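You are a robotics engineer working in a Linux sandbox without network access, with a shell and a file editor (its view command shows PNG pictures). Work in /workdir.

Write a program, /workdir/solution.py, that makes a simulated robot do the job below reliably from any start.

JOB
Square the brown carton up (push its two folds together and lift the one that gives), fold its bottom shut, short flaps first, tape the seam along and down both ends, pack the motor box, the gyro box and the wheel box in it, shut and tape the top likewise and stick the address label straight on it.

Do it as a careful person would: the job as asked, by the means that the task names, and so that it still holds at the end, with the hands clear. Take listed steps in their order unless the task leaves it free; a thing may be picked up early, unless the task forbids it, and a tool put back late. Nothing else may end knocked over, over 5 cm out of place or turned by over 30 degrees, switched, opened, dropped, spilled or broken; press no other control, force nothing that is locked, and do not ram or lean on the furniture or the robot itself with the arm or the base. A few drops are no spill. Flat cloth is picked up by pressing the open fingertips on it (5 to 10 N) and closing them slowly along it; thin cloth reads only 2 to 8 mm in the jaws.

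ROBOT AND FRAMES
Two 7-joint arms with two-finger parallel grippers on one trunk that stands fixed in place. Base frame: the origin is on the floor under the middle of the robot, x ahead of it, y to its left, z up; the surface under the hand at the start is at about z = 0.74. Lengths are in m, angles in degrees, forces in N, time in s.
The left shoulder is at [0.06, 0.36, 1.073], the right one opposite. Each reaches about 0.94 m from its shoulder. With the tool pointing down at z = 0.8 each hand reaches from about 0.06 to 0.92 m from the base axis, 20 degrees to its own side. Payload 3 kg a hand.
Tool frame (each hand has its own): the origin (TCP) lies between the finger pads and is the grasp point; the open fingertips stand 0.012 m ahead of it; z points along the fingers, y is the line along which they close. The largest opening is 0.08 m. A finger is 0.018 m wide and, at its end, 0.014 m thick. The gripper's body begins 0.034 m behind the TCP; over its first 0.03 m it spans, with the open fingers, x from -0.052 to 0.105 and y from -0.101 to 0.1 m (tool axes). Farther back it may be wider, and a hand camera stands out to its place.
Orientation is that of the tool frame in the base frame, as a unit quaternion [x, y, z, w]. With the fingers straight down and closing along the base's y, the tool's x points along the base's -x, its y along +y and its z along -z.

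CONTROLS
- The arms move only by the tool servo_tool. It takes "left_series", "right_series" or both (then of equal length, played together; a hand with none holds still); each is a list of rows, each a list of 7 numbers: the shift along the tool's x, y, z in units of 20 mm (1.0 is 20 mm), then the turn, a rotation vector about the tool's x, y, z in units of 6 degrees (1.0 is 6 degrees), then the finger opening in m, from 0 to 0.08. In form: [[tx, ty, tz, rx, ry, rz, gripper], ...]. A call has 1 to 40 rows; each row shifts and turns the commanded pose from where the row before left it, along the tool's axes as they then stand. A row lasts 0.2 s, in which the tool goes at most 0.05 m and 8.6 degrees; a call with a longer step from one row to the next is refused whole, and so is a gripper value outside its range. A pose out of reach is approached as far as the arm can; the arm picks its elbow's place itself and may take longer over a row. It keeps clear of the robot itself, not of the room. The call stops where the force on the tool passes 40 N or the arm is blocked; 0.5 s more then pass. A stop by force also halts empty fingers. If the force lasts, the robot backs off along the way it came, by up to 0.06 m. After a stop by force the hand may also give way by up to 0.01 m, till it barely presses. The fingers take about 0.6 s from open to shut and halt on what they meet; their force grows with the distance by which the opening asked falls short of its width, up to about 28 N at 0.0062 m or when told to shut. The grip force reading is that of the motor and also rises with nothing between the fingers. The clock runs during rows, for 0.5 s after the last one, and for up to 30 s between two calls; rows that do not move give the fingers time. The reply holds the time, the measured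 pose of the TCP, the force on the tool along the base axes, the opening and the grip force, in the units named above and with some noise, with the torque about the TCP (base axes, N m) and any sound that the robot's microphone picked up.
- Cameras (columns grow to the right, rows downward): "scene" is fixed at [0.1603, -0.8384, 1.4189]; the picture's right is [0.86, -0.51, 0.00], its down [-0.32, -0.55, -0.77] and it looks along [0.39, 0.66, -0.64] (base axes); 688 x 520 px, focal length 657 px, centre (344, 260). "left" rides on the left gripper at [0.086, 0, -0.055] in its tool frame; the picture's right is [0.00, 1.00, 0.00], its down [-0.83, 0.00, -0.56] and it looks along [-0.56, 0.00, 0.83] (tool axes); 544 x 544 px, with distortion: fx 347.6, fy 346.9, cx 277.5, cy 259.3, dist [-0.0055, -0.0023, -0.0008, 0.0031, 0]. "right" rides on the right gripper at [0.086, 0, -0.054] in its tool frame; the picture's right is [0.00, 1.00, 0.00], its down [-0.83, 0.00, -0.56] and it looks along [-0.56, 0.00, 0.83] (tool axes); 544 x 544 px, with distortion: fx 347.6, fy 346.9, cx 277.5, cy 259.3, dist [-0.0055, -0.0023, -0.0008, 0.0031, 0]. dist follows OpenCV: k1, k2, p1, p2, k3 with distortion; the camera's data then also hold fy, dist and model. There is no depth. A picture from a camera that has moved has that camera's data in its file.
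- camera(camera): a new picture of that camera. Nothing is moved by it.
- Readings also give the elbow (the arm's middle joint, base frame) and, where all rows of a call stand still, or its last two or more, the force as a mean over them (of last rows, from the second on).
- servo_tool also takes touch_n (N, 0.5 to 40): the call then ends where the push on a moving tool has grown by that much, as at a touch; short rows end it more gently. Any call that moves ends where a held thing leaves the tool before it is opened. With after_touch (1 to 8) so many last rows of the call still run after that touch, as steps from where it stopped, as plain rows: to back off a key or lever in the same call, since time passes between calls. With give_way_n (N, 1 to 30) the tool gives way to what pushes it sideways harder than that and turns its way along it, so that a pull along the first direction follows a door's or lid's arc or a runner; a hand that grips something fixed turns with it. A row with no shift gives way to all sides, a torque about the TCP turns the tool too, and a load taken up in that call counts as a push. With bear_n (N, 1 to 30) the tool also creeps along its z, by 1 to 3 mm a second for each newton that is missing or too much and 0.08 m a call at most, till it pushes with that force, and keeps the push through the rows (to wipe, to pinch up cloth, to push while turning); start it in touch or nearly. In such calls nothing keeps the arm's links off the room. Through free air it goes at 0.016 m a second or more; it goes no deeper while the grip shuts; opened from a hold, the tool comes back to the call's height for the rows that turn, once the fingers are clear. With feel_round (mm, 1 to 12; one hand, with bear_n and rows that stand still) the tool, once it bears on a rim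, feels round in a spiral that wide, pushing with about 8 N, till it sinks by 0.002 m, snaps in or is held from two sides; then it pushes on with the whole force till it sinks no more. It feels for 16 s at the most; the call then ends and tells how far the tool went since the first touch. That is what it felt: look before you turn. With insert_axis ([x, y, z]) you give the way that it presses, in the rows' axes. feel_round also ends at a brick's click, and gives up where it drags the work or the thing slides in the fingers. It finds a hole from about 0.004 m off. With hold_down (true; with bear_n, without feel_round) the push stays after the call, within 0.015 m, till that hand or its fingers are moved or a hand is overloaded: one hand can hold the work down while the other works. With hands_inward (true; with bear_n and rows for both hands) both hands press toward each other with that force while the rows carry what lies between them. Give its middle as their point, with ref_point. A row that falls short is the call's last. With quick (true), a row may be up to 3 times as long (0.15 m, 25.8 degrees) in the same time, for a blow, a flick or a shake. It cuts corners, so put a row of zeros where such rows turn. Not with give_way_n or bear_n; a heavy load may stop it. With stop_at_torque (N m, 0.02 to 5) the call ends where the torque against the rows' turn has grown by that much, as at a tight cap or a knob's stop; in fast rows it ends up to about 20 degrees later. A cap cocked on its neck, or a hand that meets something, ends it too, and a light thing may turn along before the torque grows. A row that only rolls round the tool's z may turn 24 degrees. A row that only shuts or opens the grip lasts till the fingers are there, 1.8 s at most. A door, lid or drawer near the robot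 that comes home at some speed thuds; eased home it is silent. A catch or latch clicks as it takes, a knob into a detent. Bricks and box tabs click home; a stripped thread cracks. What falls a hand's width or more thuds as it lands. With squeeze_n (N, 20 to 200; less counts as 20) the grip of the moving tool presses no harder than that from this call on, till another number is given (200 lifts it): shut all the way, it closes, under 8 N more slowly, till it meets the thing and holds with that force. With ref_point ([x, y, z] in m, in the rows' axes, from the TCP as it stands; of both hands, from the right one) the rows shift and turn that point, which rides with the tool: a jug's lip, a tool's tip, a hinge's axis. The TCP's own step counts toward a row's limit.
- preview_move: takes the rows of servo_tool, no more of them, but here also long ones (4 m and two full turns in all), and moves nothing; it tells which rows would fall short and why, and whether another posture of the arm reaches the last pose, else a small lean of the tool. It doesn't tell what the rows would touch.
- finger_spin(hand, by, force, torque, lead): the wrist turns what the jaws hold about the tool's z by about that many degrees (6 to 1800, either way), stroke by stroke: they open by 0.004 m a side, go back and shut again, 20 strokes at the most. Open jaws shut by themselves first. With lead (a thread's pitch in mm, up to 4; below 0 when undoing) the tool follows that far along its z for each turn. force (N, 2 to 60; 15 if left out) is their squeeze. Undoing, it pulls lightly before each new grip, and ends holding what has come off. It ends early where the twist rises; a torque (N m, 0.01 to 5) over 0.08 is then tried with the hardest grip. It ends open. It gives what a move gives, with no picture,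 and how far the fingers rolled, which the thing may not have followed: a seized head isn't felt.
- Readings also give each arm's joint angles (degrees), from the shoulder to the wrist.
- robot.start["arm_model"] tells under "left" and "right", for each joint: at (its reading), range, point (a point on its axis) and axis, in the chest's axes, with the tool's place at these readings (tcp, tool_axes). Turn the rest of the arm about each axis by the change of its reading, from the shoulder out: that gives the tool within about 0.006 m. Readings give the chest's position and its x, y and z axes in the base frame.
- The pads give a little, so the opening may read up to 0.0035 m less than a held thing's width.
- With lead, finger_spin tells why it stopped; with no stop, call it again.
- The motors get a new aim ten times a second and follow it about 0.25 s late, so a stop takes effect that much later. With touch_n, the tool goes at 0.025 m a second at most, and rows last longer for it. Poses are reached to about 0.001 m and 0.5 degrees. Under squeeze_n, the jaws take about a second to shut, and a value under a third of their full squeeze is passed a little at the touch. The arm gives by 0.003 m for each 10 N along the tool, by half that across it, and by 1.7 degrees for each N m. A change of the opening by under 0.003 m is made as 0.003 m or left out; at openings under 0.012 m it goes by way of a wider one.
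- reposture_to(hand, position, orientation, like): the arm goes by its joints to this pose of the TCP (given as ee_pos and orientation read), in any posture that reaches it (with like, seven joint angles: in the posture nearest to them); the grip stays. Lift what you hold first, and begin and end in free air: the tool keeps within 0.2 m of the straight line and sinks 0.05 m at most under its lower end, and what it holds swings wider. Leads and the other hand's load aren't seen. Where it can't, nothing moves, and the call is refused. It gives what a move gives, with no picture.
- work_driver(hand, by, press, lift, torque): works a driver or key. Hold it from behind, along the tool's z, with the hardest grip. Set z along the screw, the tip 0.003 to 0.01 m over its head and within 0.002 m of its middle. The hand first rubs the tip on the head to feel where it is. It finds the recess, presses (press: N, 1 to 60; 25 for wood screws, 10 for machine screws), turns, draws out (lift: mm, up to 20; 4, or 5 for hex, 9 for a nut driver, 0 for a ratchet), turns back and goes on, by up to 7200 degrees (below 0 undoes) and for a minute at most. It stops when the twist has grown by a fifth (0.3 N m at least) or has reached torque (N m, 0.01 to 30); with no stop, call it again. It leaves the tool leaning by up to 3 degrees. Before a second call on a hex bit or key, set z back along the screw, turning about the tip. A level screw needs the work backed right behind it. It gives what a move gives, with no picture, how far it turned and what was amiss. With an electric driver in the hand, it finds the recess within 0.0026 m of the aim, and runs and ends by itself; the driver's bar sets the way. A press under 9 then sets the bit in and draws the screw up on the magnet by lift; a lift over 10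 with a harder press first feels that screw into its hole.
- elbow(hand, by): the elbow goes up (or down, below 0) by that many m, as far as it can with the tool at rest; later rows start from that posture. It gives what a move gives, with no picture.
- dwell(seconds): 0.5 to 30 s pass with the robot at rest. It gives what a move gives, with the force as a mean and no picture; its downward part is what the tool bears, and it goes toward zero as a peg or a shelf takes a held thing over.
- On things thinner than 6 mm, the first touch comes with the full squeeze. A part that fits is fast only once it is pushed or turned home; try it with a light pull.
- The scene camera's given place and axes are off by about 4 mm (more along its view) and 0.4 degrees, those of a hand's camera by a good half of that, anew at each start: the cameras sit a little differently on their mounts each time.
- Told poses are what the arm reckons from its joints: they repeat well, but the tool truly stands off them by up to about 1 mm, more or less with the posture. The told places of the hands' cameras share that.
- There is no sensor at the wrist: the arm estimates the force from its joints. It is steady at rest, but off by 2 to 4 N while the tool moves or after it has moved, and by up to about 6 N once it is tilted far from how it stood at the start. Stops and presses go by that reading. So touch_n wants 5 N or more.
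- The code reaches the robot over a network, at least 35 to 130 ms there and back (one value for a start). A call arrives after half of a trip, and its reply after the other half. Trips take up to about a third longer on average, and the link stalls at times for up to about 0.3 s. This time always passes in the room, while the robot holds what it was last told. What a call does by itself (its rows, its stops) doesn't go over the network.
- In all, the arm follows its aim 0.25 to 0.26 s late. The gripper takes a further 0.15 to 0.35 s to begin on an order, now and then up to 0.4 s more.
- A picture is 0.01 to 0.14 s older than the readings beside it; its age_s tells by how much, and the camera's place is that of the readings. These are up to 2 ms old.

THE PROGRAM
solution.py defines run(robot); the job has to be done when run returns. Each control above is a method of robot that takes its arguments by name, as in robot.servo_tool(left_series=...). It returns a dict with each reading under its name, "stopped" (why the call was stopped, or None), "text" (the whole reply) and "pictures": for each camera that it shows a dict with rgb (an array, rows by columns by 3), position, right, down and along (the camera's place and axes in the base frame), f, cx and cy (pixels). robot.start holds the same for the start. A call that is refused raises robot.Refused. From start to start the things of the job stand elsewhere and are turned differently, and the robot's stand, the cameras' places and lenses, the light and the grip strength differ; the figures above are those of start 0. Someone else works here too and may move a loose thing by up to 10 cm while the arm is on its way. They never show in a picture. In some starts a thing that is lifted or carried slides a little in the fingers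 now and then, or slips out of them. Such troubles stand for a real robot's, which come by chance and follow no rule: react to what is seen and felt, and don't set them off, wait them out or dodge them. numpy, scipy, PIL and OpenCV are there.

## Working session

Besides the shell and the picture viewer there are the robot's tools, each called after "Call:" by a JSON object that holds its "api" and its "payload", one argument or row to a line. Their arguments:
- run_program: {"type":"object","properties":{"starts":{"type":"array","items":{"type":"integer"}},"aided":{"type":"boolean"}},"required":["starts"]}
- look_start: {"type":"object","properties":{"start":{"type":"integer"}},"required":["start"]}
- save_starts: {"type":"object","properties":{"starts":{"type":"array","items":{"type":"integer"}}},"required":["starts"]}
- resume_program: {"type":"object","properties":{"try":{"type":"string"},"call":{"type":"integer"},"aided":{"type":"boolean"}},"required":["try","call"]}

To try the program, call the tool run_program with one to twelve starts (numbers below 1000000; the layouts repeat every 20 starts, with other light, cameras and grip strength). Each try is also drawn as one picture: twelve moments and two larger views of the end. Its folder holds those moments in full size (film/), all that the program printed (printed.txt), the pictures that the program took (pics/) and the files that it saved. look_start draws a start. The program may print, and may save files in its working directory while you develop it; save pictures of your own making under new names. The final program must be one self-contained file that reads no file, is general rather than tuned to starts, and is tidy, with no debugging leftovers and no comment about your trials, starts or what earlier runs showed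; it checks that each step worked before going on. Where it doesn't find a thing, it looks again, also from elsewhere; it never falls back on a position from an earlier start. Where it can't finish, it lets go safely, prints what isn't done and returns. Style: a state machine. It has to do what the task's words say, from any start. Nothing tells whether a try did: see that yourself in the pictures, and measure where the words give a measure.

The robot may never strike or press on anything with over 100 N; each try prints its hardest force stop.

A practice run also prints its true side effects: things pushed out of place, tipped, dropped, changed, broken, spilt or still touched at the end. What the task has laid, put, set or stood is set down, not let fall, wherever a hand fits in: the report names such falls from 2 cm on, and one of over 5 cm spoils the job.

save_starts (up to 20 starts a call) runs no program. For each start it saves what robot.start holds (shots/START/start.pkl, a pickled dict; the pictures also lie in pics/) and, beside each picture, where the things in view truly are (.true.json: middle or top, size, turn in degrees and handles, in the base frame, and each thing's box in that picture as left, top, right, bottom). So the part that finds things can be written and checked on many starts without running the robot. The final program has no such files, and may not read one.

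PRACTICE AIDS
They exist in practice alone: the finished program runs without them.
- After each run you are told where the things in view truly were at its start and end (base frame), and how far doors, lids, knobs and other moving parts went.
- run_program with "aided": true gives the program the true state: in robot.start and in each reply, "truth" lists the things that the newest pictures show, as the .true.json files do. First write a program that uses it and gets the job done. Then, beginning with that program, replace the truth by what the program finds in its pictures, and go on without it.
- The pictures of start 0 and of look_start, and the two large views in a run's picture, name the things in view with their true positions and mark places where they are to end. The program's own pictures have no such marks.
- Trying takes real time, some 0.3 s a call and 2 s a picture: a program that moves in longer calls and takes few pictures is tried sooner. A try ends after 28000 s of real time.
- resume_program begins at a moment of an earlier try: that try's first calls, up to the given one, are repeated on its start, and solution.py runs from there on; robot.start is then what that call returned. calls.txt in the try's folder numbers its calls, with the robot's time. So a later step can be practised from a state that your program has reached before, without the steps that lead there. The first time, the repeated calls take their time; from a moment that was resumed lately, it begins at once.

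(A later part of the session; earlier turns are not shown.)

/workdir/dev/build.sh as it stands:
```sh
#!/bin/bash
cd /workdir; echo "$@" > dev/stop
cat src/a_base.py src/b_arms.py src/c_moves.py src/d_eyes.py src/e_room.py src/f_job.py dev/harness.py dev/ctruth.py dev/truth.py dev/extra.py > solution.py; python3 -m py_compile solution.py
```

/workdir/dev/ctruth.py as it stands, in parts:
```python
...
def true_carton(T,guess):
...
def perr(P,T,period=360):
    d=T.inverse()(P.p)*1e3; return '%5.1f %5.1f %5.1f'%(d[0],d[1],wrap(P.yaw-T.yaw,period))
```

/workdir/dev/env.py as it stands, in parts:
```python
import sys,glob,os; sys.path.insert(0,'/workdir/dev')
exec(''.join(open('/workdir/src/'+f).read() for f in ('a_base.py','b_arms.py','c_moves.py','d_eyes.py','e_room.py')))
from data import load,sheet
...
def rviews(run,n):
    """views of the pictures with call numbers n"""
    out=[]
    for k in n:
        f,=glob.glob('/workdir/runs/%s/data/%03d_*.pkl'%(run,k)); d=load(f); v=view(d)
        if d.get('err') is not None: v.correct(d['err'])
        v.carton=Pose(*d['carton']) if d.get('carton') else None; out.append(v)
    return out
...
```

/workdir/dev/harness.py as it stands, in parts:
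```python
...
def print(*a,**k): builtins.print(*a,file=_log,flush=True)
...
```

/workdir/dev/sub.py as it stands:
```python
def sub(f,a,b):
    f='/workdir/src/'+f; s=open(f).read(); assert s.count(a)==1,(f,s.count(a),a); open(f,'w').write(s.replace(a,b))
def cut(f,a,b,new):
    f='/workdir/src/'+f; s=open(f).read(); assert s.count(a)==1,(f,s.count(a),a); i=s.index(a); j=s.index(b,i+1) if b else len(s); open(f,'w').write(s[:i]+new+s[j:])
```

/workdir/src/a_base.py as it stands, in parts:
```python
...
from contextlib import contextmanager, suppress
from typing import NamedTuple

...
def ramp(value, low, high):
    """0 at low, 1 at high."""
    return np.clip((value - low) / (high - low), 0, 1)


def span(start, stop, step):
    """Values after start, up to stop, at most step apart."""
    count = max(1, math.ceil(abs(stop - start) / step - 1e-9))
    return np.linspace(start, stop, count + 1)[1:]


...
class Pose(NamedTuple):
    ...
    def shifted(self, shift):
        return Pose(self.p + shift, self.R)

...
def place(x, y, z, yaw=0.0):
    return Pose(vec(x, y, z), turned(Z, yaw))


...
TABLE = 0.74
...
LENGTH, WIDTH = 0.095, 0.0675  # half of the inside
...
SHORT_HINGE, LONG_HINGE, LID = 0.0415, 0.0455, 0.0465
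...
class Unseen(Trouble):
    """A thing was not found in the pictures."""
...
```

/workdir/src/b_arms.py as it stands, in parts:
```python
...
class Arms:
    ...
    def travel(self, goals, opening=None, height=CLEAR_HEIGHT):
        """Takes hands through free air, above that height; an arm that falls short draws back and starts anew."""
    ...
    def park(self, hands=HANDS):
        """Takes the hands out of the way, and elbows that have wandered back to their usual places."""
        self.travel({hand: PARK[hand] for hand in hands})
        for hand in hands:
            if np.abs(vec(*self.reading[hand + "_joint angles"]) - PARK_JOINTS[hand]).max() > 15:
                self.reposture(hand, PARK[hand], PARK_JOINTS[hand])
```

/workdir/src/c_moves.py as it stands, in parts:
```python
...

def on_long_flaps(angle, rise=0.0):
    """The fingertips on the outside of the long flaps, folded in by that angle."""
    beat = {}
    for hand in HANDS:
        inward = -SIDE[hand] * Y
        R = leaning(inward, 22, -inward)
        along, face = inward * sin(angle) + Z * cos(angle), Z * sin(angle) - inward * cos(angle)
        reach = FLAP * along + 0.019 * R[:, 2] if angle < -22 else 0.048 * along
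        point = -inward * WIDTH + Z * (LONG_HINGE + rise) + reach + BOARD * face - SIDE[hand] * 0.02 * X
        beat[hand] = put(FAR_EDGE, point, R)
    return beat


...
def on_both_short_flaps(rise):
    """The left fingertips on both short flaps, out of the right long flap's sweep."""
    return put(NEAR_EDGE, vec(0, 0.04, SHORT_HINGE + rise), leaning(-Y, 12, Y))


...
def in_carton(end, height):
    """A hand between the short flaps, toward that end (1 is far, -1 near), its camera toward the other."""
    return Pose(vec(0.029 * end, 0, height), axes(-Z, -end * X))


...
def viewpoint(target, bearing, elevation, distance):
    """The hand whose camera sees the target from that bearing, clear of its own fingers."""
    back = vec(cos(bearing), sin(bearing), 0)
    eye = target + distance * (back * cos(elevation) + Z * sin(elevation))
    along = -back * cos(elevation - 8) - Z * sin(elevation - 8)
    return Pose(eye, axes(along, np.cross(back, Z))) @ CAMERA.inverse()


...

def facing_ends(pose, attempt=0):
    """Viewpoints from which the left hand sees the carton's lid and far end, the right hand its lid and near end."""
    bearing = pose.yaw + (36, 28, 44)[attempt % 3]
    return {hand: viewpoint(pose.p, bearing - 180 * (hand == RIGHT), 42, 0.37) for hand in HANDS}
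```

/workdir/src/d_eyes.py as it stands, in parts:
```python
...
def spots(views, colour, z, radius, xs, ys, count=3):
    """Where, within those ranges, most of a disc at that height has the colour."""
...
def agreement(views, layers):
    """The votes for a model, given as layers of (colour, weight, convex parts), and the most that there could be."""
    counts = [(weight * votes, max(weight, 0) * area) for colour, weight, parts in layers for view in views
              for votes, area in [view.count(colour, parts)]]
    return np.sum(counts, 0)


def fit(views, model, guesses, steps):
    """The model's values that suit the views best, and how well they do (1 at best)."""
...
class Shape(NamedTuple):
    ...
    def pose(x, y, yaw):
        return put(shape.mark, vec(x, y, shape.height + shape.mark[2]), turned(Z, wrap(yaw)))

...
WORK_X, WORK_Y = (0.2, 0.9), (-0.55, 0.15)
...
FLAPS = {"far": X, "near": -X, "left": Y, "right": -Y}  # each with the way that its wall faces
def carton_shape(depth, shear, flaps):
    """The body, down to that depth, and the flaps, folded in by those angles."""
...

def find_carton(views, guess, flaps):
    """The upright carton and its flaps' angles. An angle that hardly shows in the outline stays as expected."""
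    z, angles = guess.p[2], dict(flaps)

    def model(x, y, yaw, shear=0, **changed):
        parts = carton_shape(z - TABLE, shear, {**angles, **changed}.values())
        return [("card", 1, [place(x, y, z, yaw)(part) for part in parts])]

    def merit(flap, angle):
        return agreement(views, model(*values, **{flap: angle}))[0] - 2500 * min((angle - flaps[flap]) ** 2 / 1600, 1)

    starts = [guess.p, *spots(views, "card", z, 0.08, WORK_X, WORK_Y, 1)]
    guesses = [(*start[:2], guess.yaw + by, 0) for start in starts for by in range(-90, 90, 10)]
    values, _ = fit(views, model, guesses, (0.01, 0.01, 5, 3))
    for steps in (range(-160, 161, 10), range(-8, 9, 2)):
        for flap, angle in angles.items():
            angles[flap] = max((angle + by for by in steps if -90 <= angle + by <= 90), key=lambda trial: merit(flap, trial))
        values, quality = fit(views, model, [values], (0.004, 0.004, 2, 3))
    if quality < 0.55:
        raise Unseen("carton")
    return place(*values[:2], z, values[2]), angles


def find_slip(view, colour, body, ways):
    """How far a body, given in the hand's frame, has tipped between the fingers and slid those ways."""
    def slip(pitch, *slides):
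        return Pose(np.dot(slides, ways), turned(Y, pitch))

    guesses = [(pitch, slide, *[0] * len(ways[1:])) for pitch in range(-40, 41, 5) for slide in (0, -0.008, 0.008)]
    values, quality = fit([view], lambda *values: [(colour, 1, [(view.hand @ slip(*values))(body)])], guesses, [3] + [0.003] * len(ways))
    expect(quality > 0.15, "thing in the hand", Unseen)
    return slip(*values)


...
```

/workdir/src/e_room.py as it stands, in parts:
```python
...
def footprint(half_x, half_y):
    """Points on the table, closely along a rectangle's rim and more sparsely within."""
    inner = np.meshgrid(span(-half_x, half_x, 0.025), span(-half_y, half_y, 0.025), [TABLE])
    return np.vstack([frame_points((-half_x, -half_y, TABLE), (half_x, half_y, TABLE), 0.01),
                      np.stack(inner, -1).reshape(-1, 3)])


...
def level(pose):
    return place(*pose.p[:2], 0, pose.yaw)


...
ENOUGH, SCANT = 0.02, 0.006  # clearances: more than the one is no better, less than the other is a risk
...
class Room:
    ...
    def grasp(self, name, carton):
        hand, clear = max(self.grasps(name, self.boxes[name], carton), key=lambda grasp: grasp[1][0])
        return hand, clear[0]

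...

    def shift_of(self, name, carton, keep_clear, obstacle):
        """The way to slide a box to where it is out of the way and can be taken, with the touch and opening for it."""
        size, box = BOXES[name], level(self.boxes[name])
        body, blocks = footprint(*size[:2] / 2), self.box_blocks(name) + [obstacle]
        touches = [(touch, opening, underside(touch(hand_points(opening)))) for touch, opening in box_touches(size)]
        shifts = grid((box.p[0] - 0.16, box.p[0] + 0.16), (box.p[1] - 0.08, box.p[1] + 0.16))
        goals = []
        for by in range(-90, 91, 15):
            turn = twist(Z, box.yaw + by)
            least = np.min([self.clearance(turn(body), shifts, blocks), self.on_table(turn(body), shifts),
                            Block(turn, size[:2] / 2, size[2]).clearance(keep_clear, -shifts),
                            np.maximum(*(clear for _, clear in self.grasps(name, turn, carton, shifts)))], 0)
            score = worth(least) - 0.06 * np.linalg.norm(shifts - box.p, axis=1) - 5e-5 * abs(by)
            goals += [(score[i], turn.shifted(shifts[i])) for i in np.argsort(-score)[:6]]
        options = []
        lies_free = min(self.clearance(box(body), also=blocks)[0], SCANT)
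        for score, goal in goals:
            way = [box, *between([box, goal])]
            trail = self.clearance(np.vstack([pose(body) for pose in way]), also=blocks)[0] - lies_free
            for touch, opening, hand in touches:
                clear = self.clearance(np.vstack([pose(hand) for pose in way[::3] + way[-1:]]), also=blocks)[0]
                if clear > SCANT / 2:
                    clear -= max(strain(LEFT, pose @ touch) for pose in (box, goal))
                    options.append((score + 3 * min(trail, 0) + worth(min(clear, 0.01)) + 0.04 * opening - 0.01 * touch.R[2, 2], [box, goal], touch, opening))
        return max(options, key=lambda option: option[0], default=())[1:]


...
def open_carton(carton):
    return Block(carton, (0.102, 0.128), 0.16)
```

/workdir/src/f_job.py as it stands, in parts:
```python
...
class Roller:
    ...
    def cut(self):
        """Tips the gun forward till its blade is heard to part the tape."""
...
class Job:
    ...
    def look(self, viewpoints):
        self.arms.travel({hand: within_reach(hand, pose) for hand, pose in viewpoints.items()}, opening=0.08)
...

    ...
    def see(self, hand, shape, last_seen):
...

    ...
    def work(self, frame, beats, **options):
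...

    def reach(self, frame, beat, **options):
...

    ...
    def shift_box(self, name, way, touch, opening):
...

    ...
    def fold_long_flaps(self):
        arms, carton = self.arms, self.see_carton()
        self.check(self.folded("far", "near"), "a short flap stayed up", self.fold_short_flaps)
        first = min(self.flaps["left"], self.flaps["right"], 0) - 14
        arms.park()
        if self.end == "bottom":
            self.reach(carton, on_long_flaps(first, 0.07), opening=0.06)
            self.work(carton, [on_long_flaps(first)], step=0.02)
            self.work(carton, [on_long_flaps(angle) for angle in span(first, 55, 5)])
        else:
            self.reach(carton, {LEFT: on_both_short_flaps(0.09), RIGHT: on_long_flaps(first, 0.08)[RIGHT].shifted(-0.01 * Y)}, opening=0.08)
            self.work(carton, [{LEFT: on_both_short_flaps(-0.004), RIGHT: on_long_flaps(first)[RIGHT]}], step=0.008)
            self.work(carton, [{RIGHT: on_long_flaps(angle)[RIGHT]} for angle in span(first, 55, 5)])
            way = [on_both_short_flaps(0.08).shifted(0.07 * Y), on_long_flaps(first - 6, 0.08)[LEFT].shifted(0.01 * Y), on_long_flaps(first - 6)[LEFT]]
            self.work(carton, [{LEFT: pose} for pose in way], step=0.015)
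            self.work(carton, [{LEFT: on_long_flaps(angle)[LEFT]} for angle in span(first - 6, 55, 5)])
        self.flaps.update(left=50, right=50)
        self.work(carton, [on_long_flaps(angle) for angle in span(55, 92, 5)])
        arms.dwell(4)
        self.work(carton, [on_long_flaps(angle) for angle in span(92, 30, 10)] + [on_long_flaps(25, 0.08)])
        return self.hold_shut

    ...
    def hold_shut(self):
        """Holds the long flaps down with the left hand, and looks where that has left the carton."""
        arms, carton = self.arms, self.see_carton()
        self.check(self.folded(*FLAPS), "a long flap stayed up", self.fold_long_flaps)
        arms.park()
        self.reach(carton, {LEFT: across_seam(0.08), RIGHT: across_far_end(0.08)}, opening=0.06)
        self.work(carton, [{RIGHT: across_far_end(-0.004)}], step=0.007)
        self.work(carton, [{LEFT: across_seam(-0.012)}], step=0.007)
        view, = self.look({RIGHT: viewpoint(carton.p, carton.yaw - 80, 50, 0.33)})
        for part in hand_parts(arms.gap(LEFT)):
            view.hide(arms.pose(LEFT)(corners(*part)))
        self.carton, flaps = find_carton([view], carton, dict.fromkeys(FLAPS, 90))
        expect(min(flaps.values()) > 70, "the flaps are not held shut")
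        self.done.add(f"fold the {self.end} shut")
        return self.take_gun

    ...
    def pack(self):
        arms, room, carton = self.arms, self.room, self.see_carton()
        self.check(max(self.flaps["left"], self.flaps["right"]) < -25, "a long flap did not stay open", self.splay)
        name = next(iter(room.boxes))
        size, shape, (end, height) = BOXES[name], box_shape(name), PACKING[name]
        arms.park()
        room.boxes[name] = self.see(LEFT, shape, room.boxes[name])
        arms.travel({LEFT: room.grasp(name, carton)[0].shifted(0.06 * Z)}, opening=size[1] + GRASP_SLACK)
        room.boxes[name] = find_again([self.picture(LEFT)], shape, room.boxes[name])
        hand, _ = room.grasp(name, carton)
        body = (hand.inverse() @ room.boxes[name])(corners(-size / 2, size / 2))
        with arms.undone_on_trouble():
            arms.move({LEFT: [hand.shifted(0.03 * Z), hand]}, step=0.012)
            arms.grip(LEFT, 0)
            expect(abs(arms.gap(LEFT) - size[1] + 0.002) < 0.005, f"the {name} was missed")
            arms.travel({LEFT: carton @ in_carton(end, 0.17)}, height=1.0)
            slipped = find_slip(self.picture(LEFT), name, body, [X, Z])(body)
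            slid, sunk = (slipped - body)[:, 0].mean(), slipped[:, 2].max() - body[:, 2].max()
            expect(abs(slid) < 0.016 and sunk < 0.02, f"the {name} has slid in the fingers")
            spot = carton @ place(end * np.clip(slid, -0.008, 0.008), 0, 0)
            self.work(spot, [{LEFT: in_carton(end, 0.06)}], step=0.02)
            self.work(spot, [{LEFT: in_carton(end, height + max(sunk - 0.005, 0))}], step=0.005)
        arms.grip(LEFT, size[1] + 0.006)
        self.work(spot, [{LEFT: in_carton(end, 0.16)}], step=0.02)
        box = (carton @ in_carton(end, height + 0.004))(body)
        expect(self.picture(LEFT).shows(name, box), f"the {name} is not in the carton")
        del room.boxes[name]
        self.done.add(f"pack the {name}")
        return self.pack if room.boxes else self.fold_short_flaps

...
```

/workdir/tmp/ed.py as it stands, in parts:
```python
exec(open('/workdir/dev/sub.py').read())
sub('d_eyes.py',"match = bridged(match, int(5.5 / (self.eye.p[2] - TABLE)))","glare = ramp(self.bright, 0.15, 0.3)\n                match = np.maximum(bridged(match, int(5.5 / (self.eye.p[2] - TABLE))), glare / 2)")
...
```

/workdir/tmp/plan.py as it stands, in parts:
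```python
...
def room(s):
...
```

```bash
cd /workdir; python3 - <<'EOF'
exec(open('/workdir/dev/sub.py').read())
# flaps: come in from outside
sub('c_moves.py','''def on_long_flaps(angle, rise=0.0):
    """The fingertips on the outside of the long flaps, folded in by that angle."""''','''def on_long_flaps(angle, rise=0.0, out=0.0):
    """The fingertips on the outside of the long flaps, folded in by that angle."""''')
sub('c_moves.py','''point = -inward * WIDTH + Z * (LONG_HINGE + rise) + reach''','''point = -inward * (WIDTH + out) + Z * (LONG_HINGE + rise) + reach''')
cut('f_job.py','''        first = min(self.flaps["left"]''','''        self.flaps.update(left=50''','''        first = max(min(self.flaps["left"], self.flaps["right"], 0) - 14, -85)
        over, beside = on_long_flaps(first, 0.08, 0.018), on_long_flaps(first, 0, 0.018 * ramp(first, -40, -70))
        sweep = [on_long_flaps(angle) for angle in span(first - 1, 55, 5)]
        arms.park()
        if self.end == "bottom":
            self.reach(carton, over, opening=0.06)
            self.work(carton, [beside], step=0.02)
            self.work(carton, sweep)
        else:
            self.reach(carton, {LEFT: on_both_short_flaps(0.09), RIGHT: over[RIGHT]}, opening=0.08)
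            self.work(carton, [{LEFT: on_both_short_flaps(-0.004), RIGHT: beside[RIGHT]}], step=0.008)
            self.work(carton, [{RIGHT: beat[RIGHT]} for beat in sweep])
            self.work(carton, [{LEFT: pose} for pose in (on_both_short_flaps(0.08).shifted(0.07 * Y), over[LEFT], beside[LEFT])], step=0.015)
            self.work(carton, [{LEFT: beat[LEFT]} for beat in sweep])
''')
cut('d_eyes.py','def find_carton','def find_slip','''def find_carton(views, guess, flaps):
    """The upright carton and its flaps' angles. An angle that hardly shows in the outline stays as expected."""
    z = guess.p[2]

    def model(angles, x, y, yaw, shear):
        return [("card", 1, [place(x, y, z, yaw)(part) for part in carton_shape(z - TABLE, shear, angles.values())])]

    def merit(angles, values):
        surprise = sum(min((angles[flap] - flaps[flap]) ** 2 / 1600, 1) for flap in FLAPS)
        return agreement(views, model(angles, *values))[0] - 2500 * surprise

    def refined(values):
        angles = flaps
        for steps in (range(-180, 181, 10), range(-8, 9, 2)):
            for flap in FLAPS:
                trials = [{**angles, flap: angles[flap] + by} for by in steps if abs(angles[flap] + by) <= 90]
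                angles = max(trials, key=lambda trial: merit(trial, values))
            values, quality = fit(views, partial(model, angles), [values], (0.004, 0.004, 2, 3))
        return angles, values, quality

    starts = [guess.p, *spots(views, "card", z, 0.08, WORK_X, WORK_Y, 1)]
    guesses = [(*start[:2], guess.yaw + by, 0) for start in starts for by in range(-90, 90, 10)]
    moved, _ = fit(views, partial(model, flaps), guesses, (0.01, 0.01, 5, 3))
    angles, values, quality = max(refined(moved), refined((*guess.p[:2], guess.yaw, 0)), key=lambda found: merit(*found[:2]))
    if quality < 0.55:
        raise Unseen("carton")
    return place(*values[:2], z, values[2]), angles


''')
sub('a_base.py','from typing import NamedTuple','from functools import partial\nfrom typing import NamedTuple')
EOF
cat > tmp/k41.py <<'EOF'
exec(open('/workdir/dev/env.py').read())
import time
for run,ns,fl in (('078_start49',(373,375),dict(far=60,near=60,left=50,right=50)),('078_start49',(389,391),dict(far=90,near=90,left=-74,right=90)),('078_start49',(341,343),dict(far=0,near=0,left=-47,right=-47)),('078_start47',(152,154),dict(far=60,near=60,left=50,right=50))):
    V=rviews(run,ns); t=time.time(); P,a=find_carton(V,V[0].carton,fl); T={}
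    for v in V: T.update(v.T)
    Q,f=true_carton(T,P); print(perr(P,Q),a,f,time.time()-t)
EOF
python3 tmp/k41.py
```

```text
  1.3   1.2   0.3 {'far': 72, 'near': 58, 'left': -62, 'right': 48} {'far': 88.5, 'near': 84.1, 'left': -63.8, 'right': 49.0} 1.1551811695098877
  1.4   0.2   0.7 {'far': 90, 'near': 90, 'left': -64, 'right': 90} {'far': 88.6, 'near': 84.4, 'left': -63.8, 'right': 50.3} 1.1137850284576416
  0.5  -1.1   1.0 {'far': 0, 'near': -2, 'left': -65, 'right': -47} {'far': 0.0, 'near': -0.0, 'left': -63.8, 'right': -47.9} 1.166029691696167
  0.3  -0.3   1.5 {'far': 68, 'near': 74, 'left': 50, 'right': 56} {'far': 89.6, 'near': 94.5, 'left': 51.5, 'right': 51.5} 1.123661994934082
```

```bash
cd /workdir; python3 - <<'EOF'
exec(open('/workdir/dev/sub.py').read())
sub('f_job.py','''        room.boxes[name] = self.see(LEFT, shape, room.boxes[name])
        arms.travel({LEFT: room.grasp''','''        room.boxes[name] = self.see(LEFT, shape, room.boxes[name])
        shift = self.visit <= 3 and room.box_hemmed_in(name, carton)
        if shift:
            self.shift_box(name, *shift)
        arms.travel({LEFT: room.grasp''')
sub('e_room.py','''    def shift_of(self''','''    def box_hemmed_in(self, name, carton):
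        """How to shift that box, if it cannot be taken where it lies."""
        if self.grasp(name, carton)[1] < SCANT / 2:
            return self.shift_of(name, carton, level(carton)(footprint(0.1, 0.072)), open_carton(carton))
        return None

    def shift_of(self''')
EOF
dev/build.sh
```

```text
(no output)
```

Call:
{"api": "resume_program", "payload": {
  "try": "078_start49",
  "call": 314,
  "aided": true
}}

```text
start 49: the program ran to its end; ended at 1069 s after 192 calls; force stops 2, the hardest at 53 N; side effects: none; picture: runs/087_start49/film.png
truly, at the start (base frame, m): motor box middle [0.33, 0.179, 0.758], turned -30.0 degrees; brown carton inside top [0.353, -0.067, 0.811], turned -82.0 degrees; gyro box middle [0.378, 0.26, 0.753], turned 171.0 degrees; wheel box middle [0.455, 0.127, 0.755], turned 27.0 degrees; address label middle [0.579, 0.188, 0.815], turned -115.0 degrees; red tape gun middle [0.54, -0.335, 0.769], turned 1.0 degrees; brown carton back top flap middle [0.487, -0.185, 0.75], turned to 0.0 degrees (shut 90.0, open 0.0); label feeder middle [0.613, 0.172, 0.777], turned -115.0 degrees; brown carton back wall middle [0.409, -0.195, 0.75], turned to 178.0 degrees (shut 90.0, open 0.0); carton leaflet middle [0.809, -0.067, 0.873], turned -90.0 degrees; brown carton front top flap middle [0.469, -0.051, 0.742], turned to 0.0 degrees (shut 90.0, open 0.0); brown carton left top flap middle [0.462, -0.024, 0.748], turned to 0.0 degrees (shut 90.0, open 0.0); brown carton back bottom flap middle [0.33, -0.206, 0.75], turned to 0.0 degrees (shut 90.0, open 0.0); brown carton left wall middle [0.387, -0.034, 0.748], turned to 2.0 degrees (shut 90.0, open 0.0); brown carton front bottom flap middle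 [0.312, -0.072, 0.742], turned to 0.0 degrees (shut 90.0, open 0.0); brown carton left bottom flap middle [0.313, -0.044, 0.748], turned to 0.0 degrees (shut 90.0, open 0.0)
truly, at the end (base frame, m): brown carton middle [0.447, -0.02, 0.786], turned 21.0 degrees; address label middle [0.462, -0.054, 0.833], turned -68.0 degrees; new propeller middle [0.449, -0.51, 0.765], turned 0.0 degrees; thick washer middle [0.354, -0.602, 0.751], turned 90.0 degrees; label feeder middle [0.613, 0.172, 0.777], turned -115.0 degrees; knurled nut middle [0.354, -0.654, 0.753], turned 90.0 degrees; spinner cone middle [0.354, -0.714, 0.771], turned 90.0 degrees; brown carton front top flap middle [0.459, -0.053, 0.831], turned to 90.2 degrees (shut 90.0, open 0.0); red tape gun middle [0.549, -0.336, 0.769], turned -6.0 degrees; brown carton right top flap middle [0.531, -0.063, 0.827], turned to 89.9 degrees (shut 90.0, open 0.0); brown carton left top flap middle [0.414, -0.106, 0.827], turned to 89.9 degrees (shut 90.0, open 0.0); brown carton right wall middle [0.563, -0.05, 0.786], turned to 88.6 degrees (shut 90.0, open 0.0); broken propeller middle [0.671, -0.673, 0.745], turned -82.0 degrees; brown carton back top flap middle [0.486, -0.117, 0.831], turned to 89.9 degrees (shut 90.0, open 0.0)
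truly, parts that move: brown carton back top flap turns from 90 (shut) to 0 (open) degrees: 0 at the start, -85.3 to 90.4 on the way, 89.9 at the end; brown carton back wall turns from 90 (shut) to 0 (open) degrees: 178 at the start, 47.6 to 178 on the way, 91.4 at the end; brown carton front top flap turns from 90 (shut) to 0 (open) degrees: 0 at the start, -118.7 to 90.4 on the way, 90.2 at the end; brown carton left top flap turns from 90 (shut) to 0 (open) degrees: 0 at the start, 0 to 103.3 on the way, 89.9 at the end; brown carton back bottom flap turns from 90 (shut) to 0 (open) degrees: 0 at the start, -1.6 to 90.4 on the way, 90 at the end; brown carton left wall turns from 90 (shut) to 0 (open) degrees: 2 at the start, 2 to 132.4 on the way, 88.6 at the end; brown carton front bottom flap turns from 90 (shut) to 0 (open) degrees: 0 at the start, -1.4 to 90.5 on the way, 90 at the end; brown carton left bottom flap turns from 90 (shut) to 0 (open) degrees: 0 at the start, 0 to 159.1 on the way, 89.7 at the end
```

```bash
cd /workdir; cat runs/087_start49/log.txt | cut -c1-200
```

```text
resumed /workdir/runs/078_start49/ck_314_pack.pkl
   319 carton at 0.491 -0.068 25 flaps 0 -2 -49 -47 (0 -0 -49 -48) err   0.5  -1.4   0.9 sh 87.1 q0.80
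   323 wheel box at 0.461 0.118 5 err  -1.8  -0.3   0.6 q0.96
   326 wheel box at 0.462 0.118 4 err  -0.7   0.2   0.2 q0.99
   in hand wheel box [-0.8  0.   2.1] 0.2 q0.61 true [ 0.1 -0.5  1.4] tilt 1
== fold_short_flaps call 338 t=678
   343 carton at 0.492 -0.082 21 flaps 0 -2 -65 -49 (0 -0 -65 -48) err   1.0  -0.1  -0.2 sh 87.1 q0.70
   STOP 349 stopped in row 20 (left hand): the force on the tool passed its limit at 49 N (the readings are from after the stop); the commanded pose is now the measured one
   STOP 350 stopped in row 3 (left hand): the force on the tool passed its limit at 53 N (the readings are from after the stop); the commanded pose is now the measured one
fold_short_flaps: a move was stopped in row 3 (left hand): the force on the tool passed its limit at 53 N
  353 t=707  l[0.404 -0.112 0.852] F[-2 2 3] g54.9 j4=127| r[0.582 -0.051 0.838] F[1 1 3] g54.9 j4=98|  bbf=90 btf=-47.8 fbf=90.3 ftf=-64.6 lbf=89.9 ltf=72.7 lw=87.1 rbf=89.9 rtf=68.8 | C [0.445, -0.0
      l [ 36  24  14 127 -69  15  41] elbow [0.21 0.22 1.33]
      r [-23  60  60  98 -31  67 -63] elbow [ 0.36 -0.41  1.2 ]
== fold_short_flaps call 354 t=708
   359 carton at 0.473 -0.087 20 flaps 42 40 -65 -49 (41 40 -65 -48) err   1.0   0.2   0.1 sh 87.1 q0.75
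== fold_long_flaps call 371 t=754
   376 carton at 0.473 -0.087 20 flaps 60 60 -65 -49 (60 60 -65 -48) err   1.0   0.5   0.2 sh 87.1 q0.80
== hold_shut call 387 t=806
   392 carton at 0.473 -0.084 22 flaps 74 64 40 52 (88 87 39 50) err   1.0   0.3   0.5 sh 88.6 q0.90
   399 carton at 0.471 -0.085 20 flaps 90 90 90 90 (90 90 90 90) err  -1.7   0.4  -0.6 sh 88.6 q0.91
== take_gun call 400 t=836
   403 tape gun at 0.494 -0.349 -6 err  -0.3   0.3  -0.3 q0.94
   406 tape gun at 0.495 -0.349 -6 err   0.3   1.1  -0.2 q0.84
== tape call 410 t=854
   gun in hand [-1.  0.  2.] [-1. -0. -4.]
   in hand red [-0.1  0.8 -2.8] 3.0 q0.84 
   SOUND 418 ['rip, snap, rip']
   SOUND 433 ['rip, snap, rip']
   SOUND 435 ['snap']
   roller skew 5 shift 4.3 slid 1.1 gap 22.2
== put_gun_back call 438 t=916
   gun in hand [-0.  0.  1.] [-1. -0. -4.]
   in hand red [-0.1  0.1 -3.1] 3.4 q0.83 
   NOTE 446 ['left hand out of reach, approached as far as the arm can: row 4 (row 4: joint 6, 7 at its end (1 is at the shoulder); short by 0.009 m and 0.0 degrees)']
== check_tape call 450 t=944
   455 carton at 0.474 -0.084 22 flaps 90 90 90 90 (90 90 90 90) err   1.0  -0.3   0.6 sh 88.6 q0.95
   460 taped True
== take_label call 461 t=958
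   465 label feeder at 0.611 0.173 -25 err  -2.2  -0.4  -0.3 q0.84
   468 label feeder at 0.613 0.172 -25 err  -0.1  -0.0  -0.1 q0.83
== stick_label call 475 t=986
== release_label call 478 t=995
== press_label call 486 t=1015
== check_label call 496 t=1047
   501 carton at 0.473 -0.084 21 flaps 90 90 90 90 (90 90 90 90) err   0.4   0.2   0.3 sh 88.6 q0.69
   505 label at 0.461 -0.054 22 err  -1.0  -0.0   0.0 q0.66
end 506 1069.2 not done: []
```

```bash
cd /workdir; python3 - <<'EOF'
exec(open('/workdir/dev/sub.py').read())
sub('f_job.py','''        hand, _ = room.grasp(name, carton)
''','''        hand, clear = room.grasp(name, carton)
''')
sub('f_job.py','''            arms.travel({LEFT: carton @ in_carton(end, 0.17)}, height=1.0)
''','''            if clear < SCANT / 2:
                carton, _ = find_carton(self.look({RIGHT: from_the_right(carton)}), carton, self.flaps)
                arms.park([RIGHT])
            arms.travel({LEFT: carton @ in_carton(end, 0.17)}, height=1.0)
''')
sub('f_job.py','viewpoint(carton.p, carton.yaw - 80, 50, 0.33)','from_the_right(carton)')
sub('c_moves.py','def facing_ends','''def from_the_right(pose):
    """A viewpoint for the right hand while the left one is at the carton."""
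    return viewpoint(pose.p, pose.yaw - 80, 50, 0.33)


def facing_ends''')
EOF
dev/build.sh
```

```text
(no output)
```

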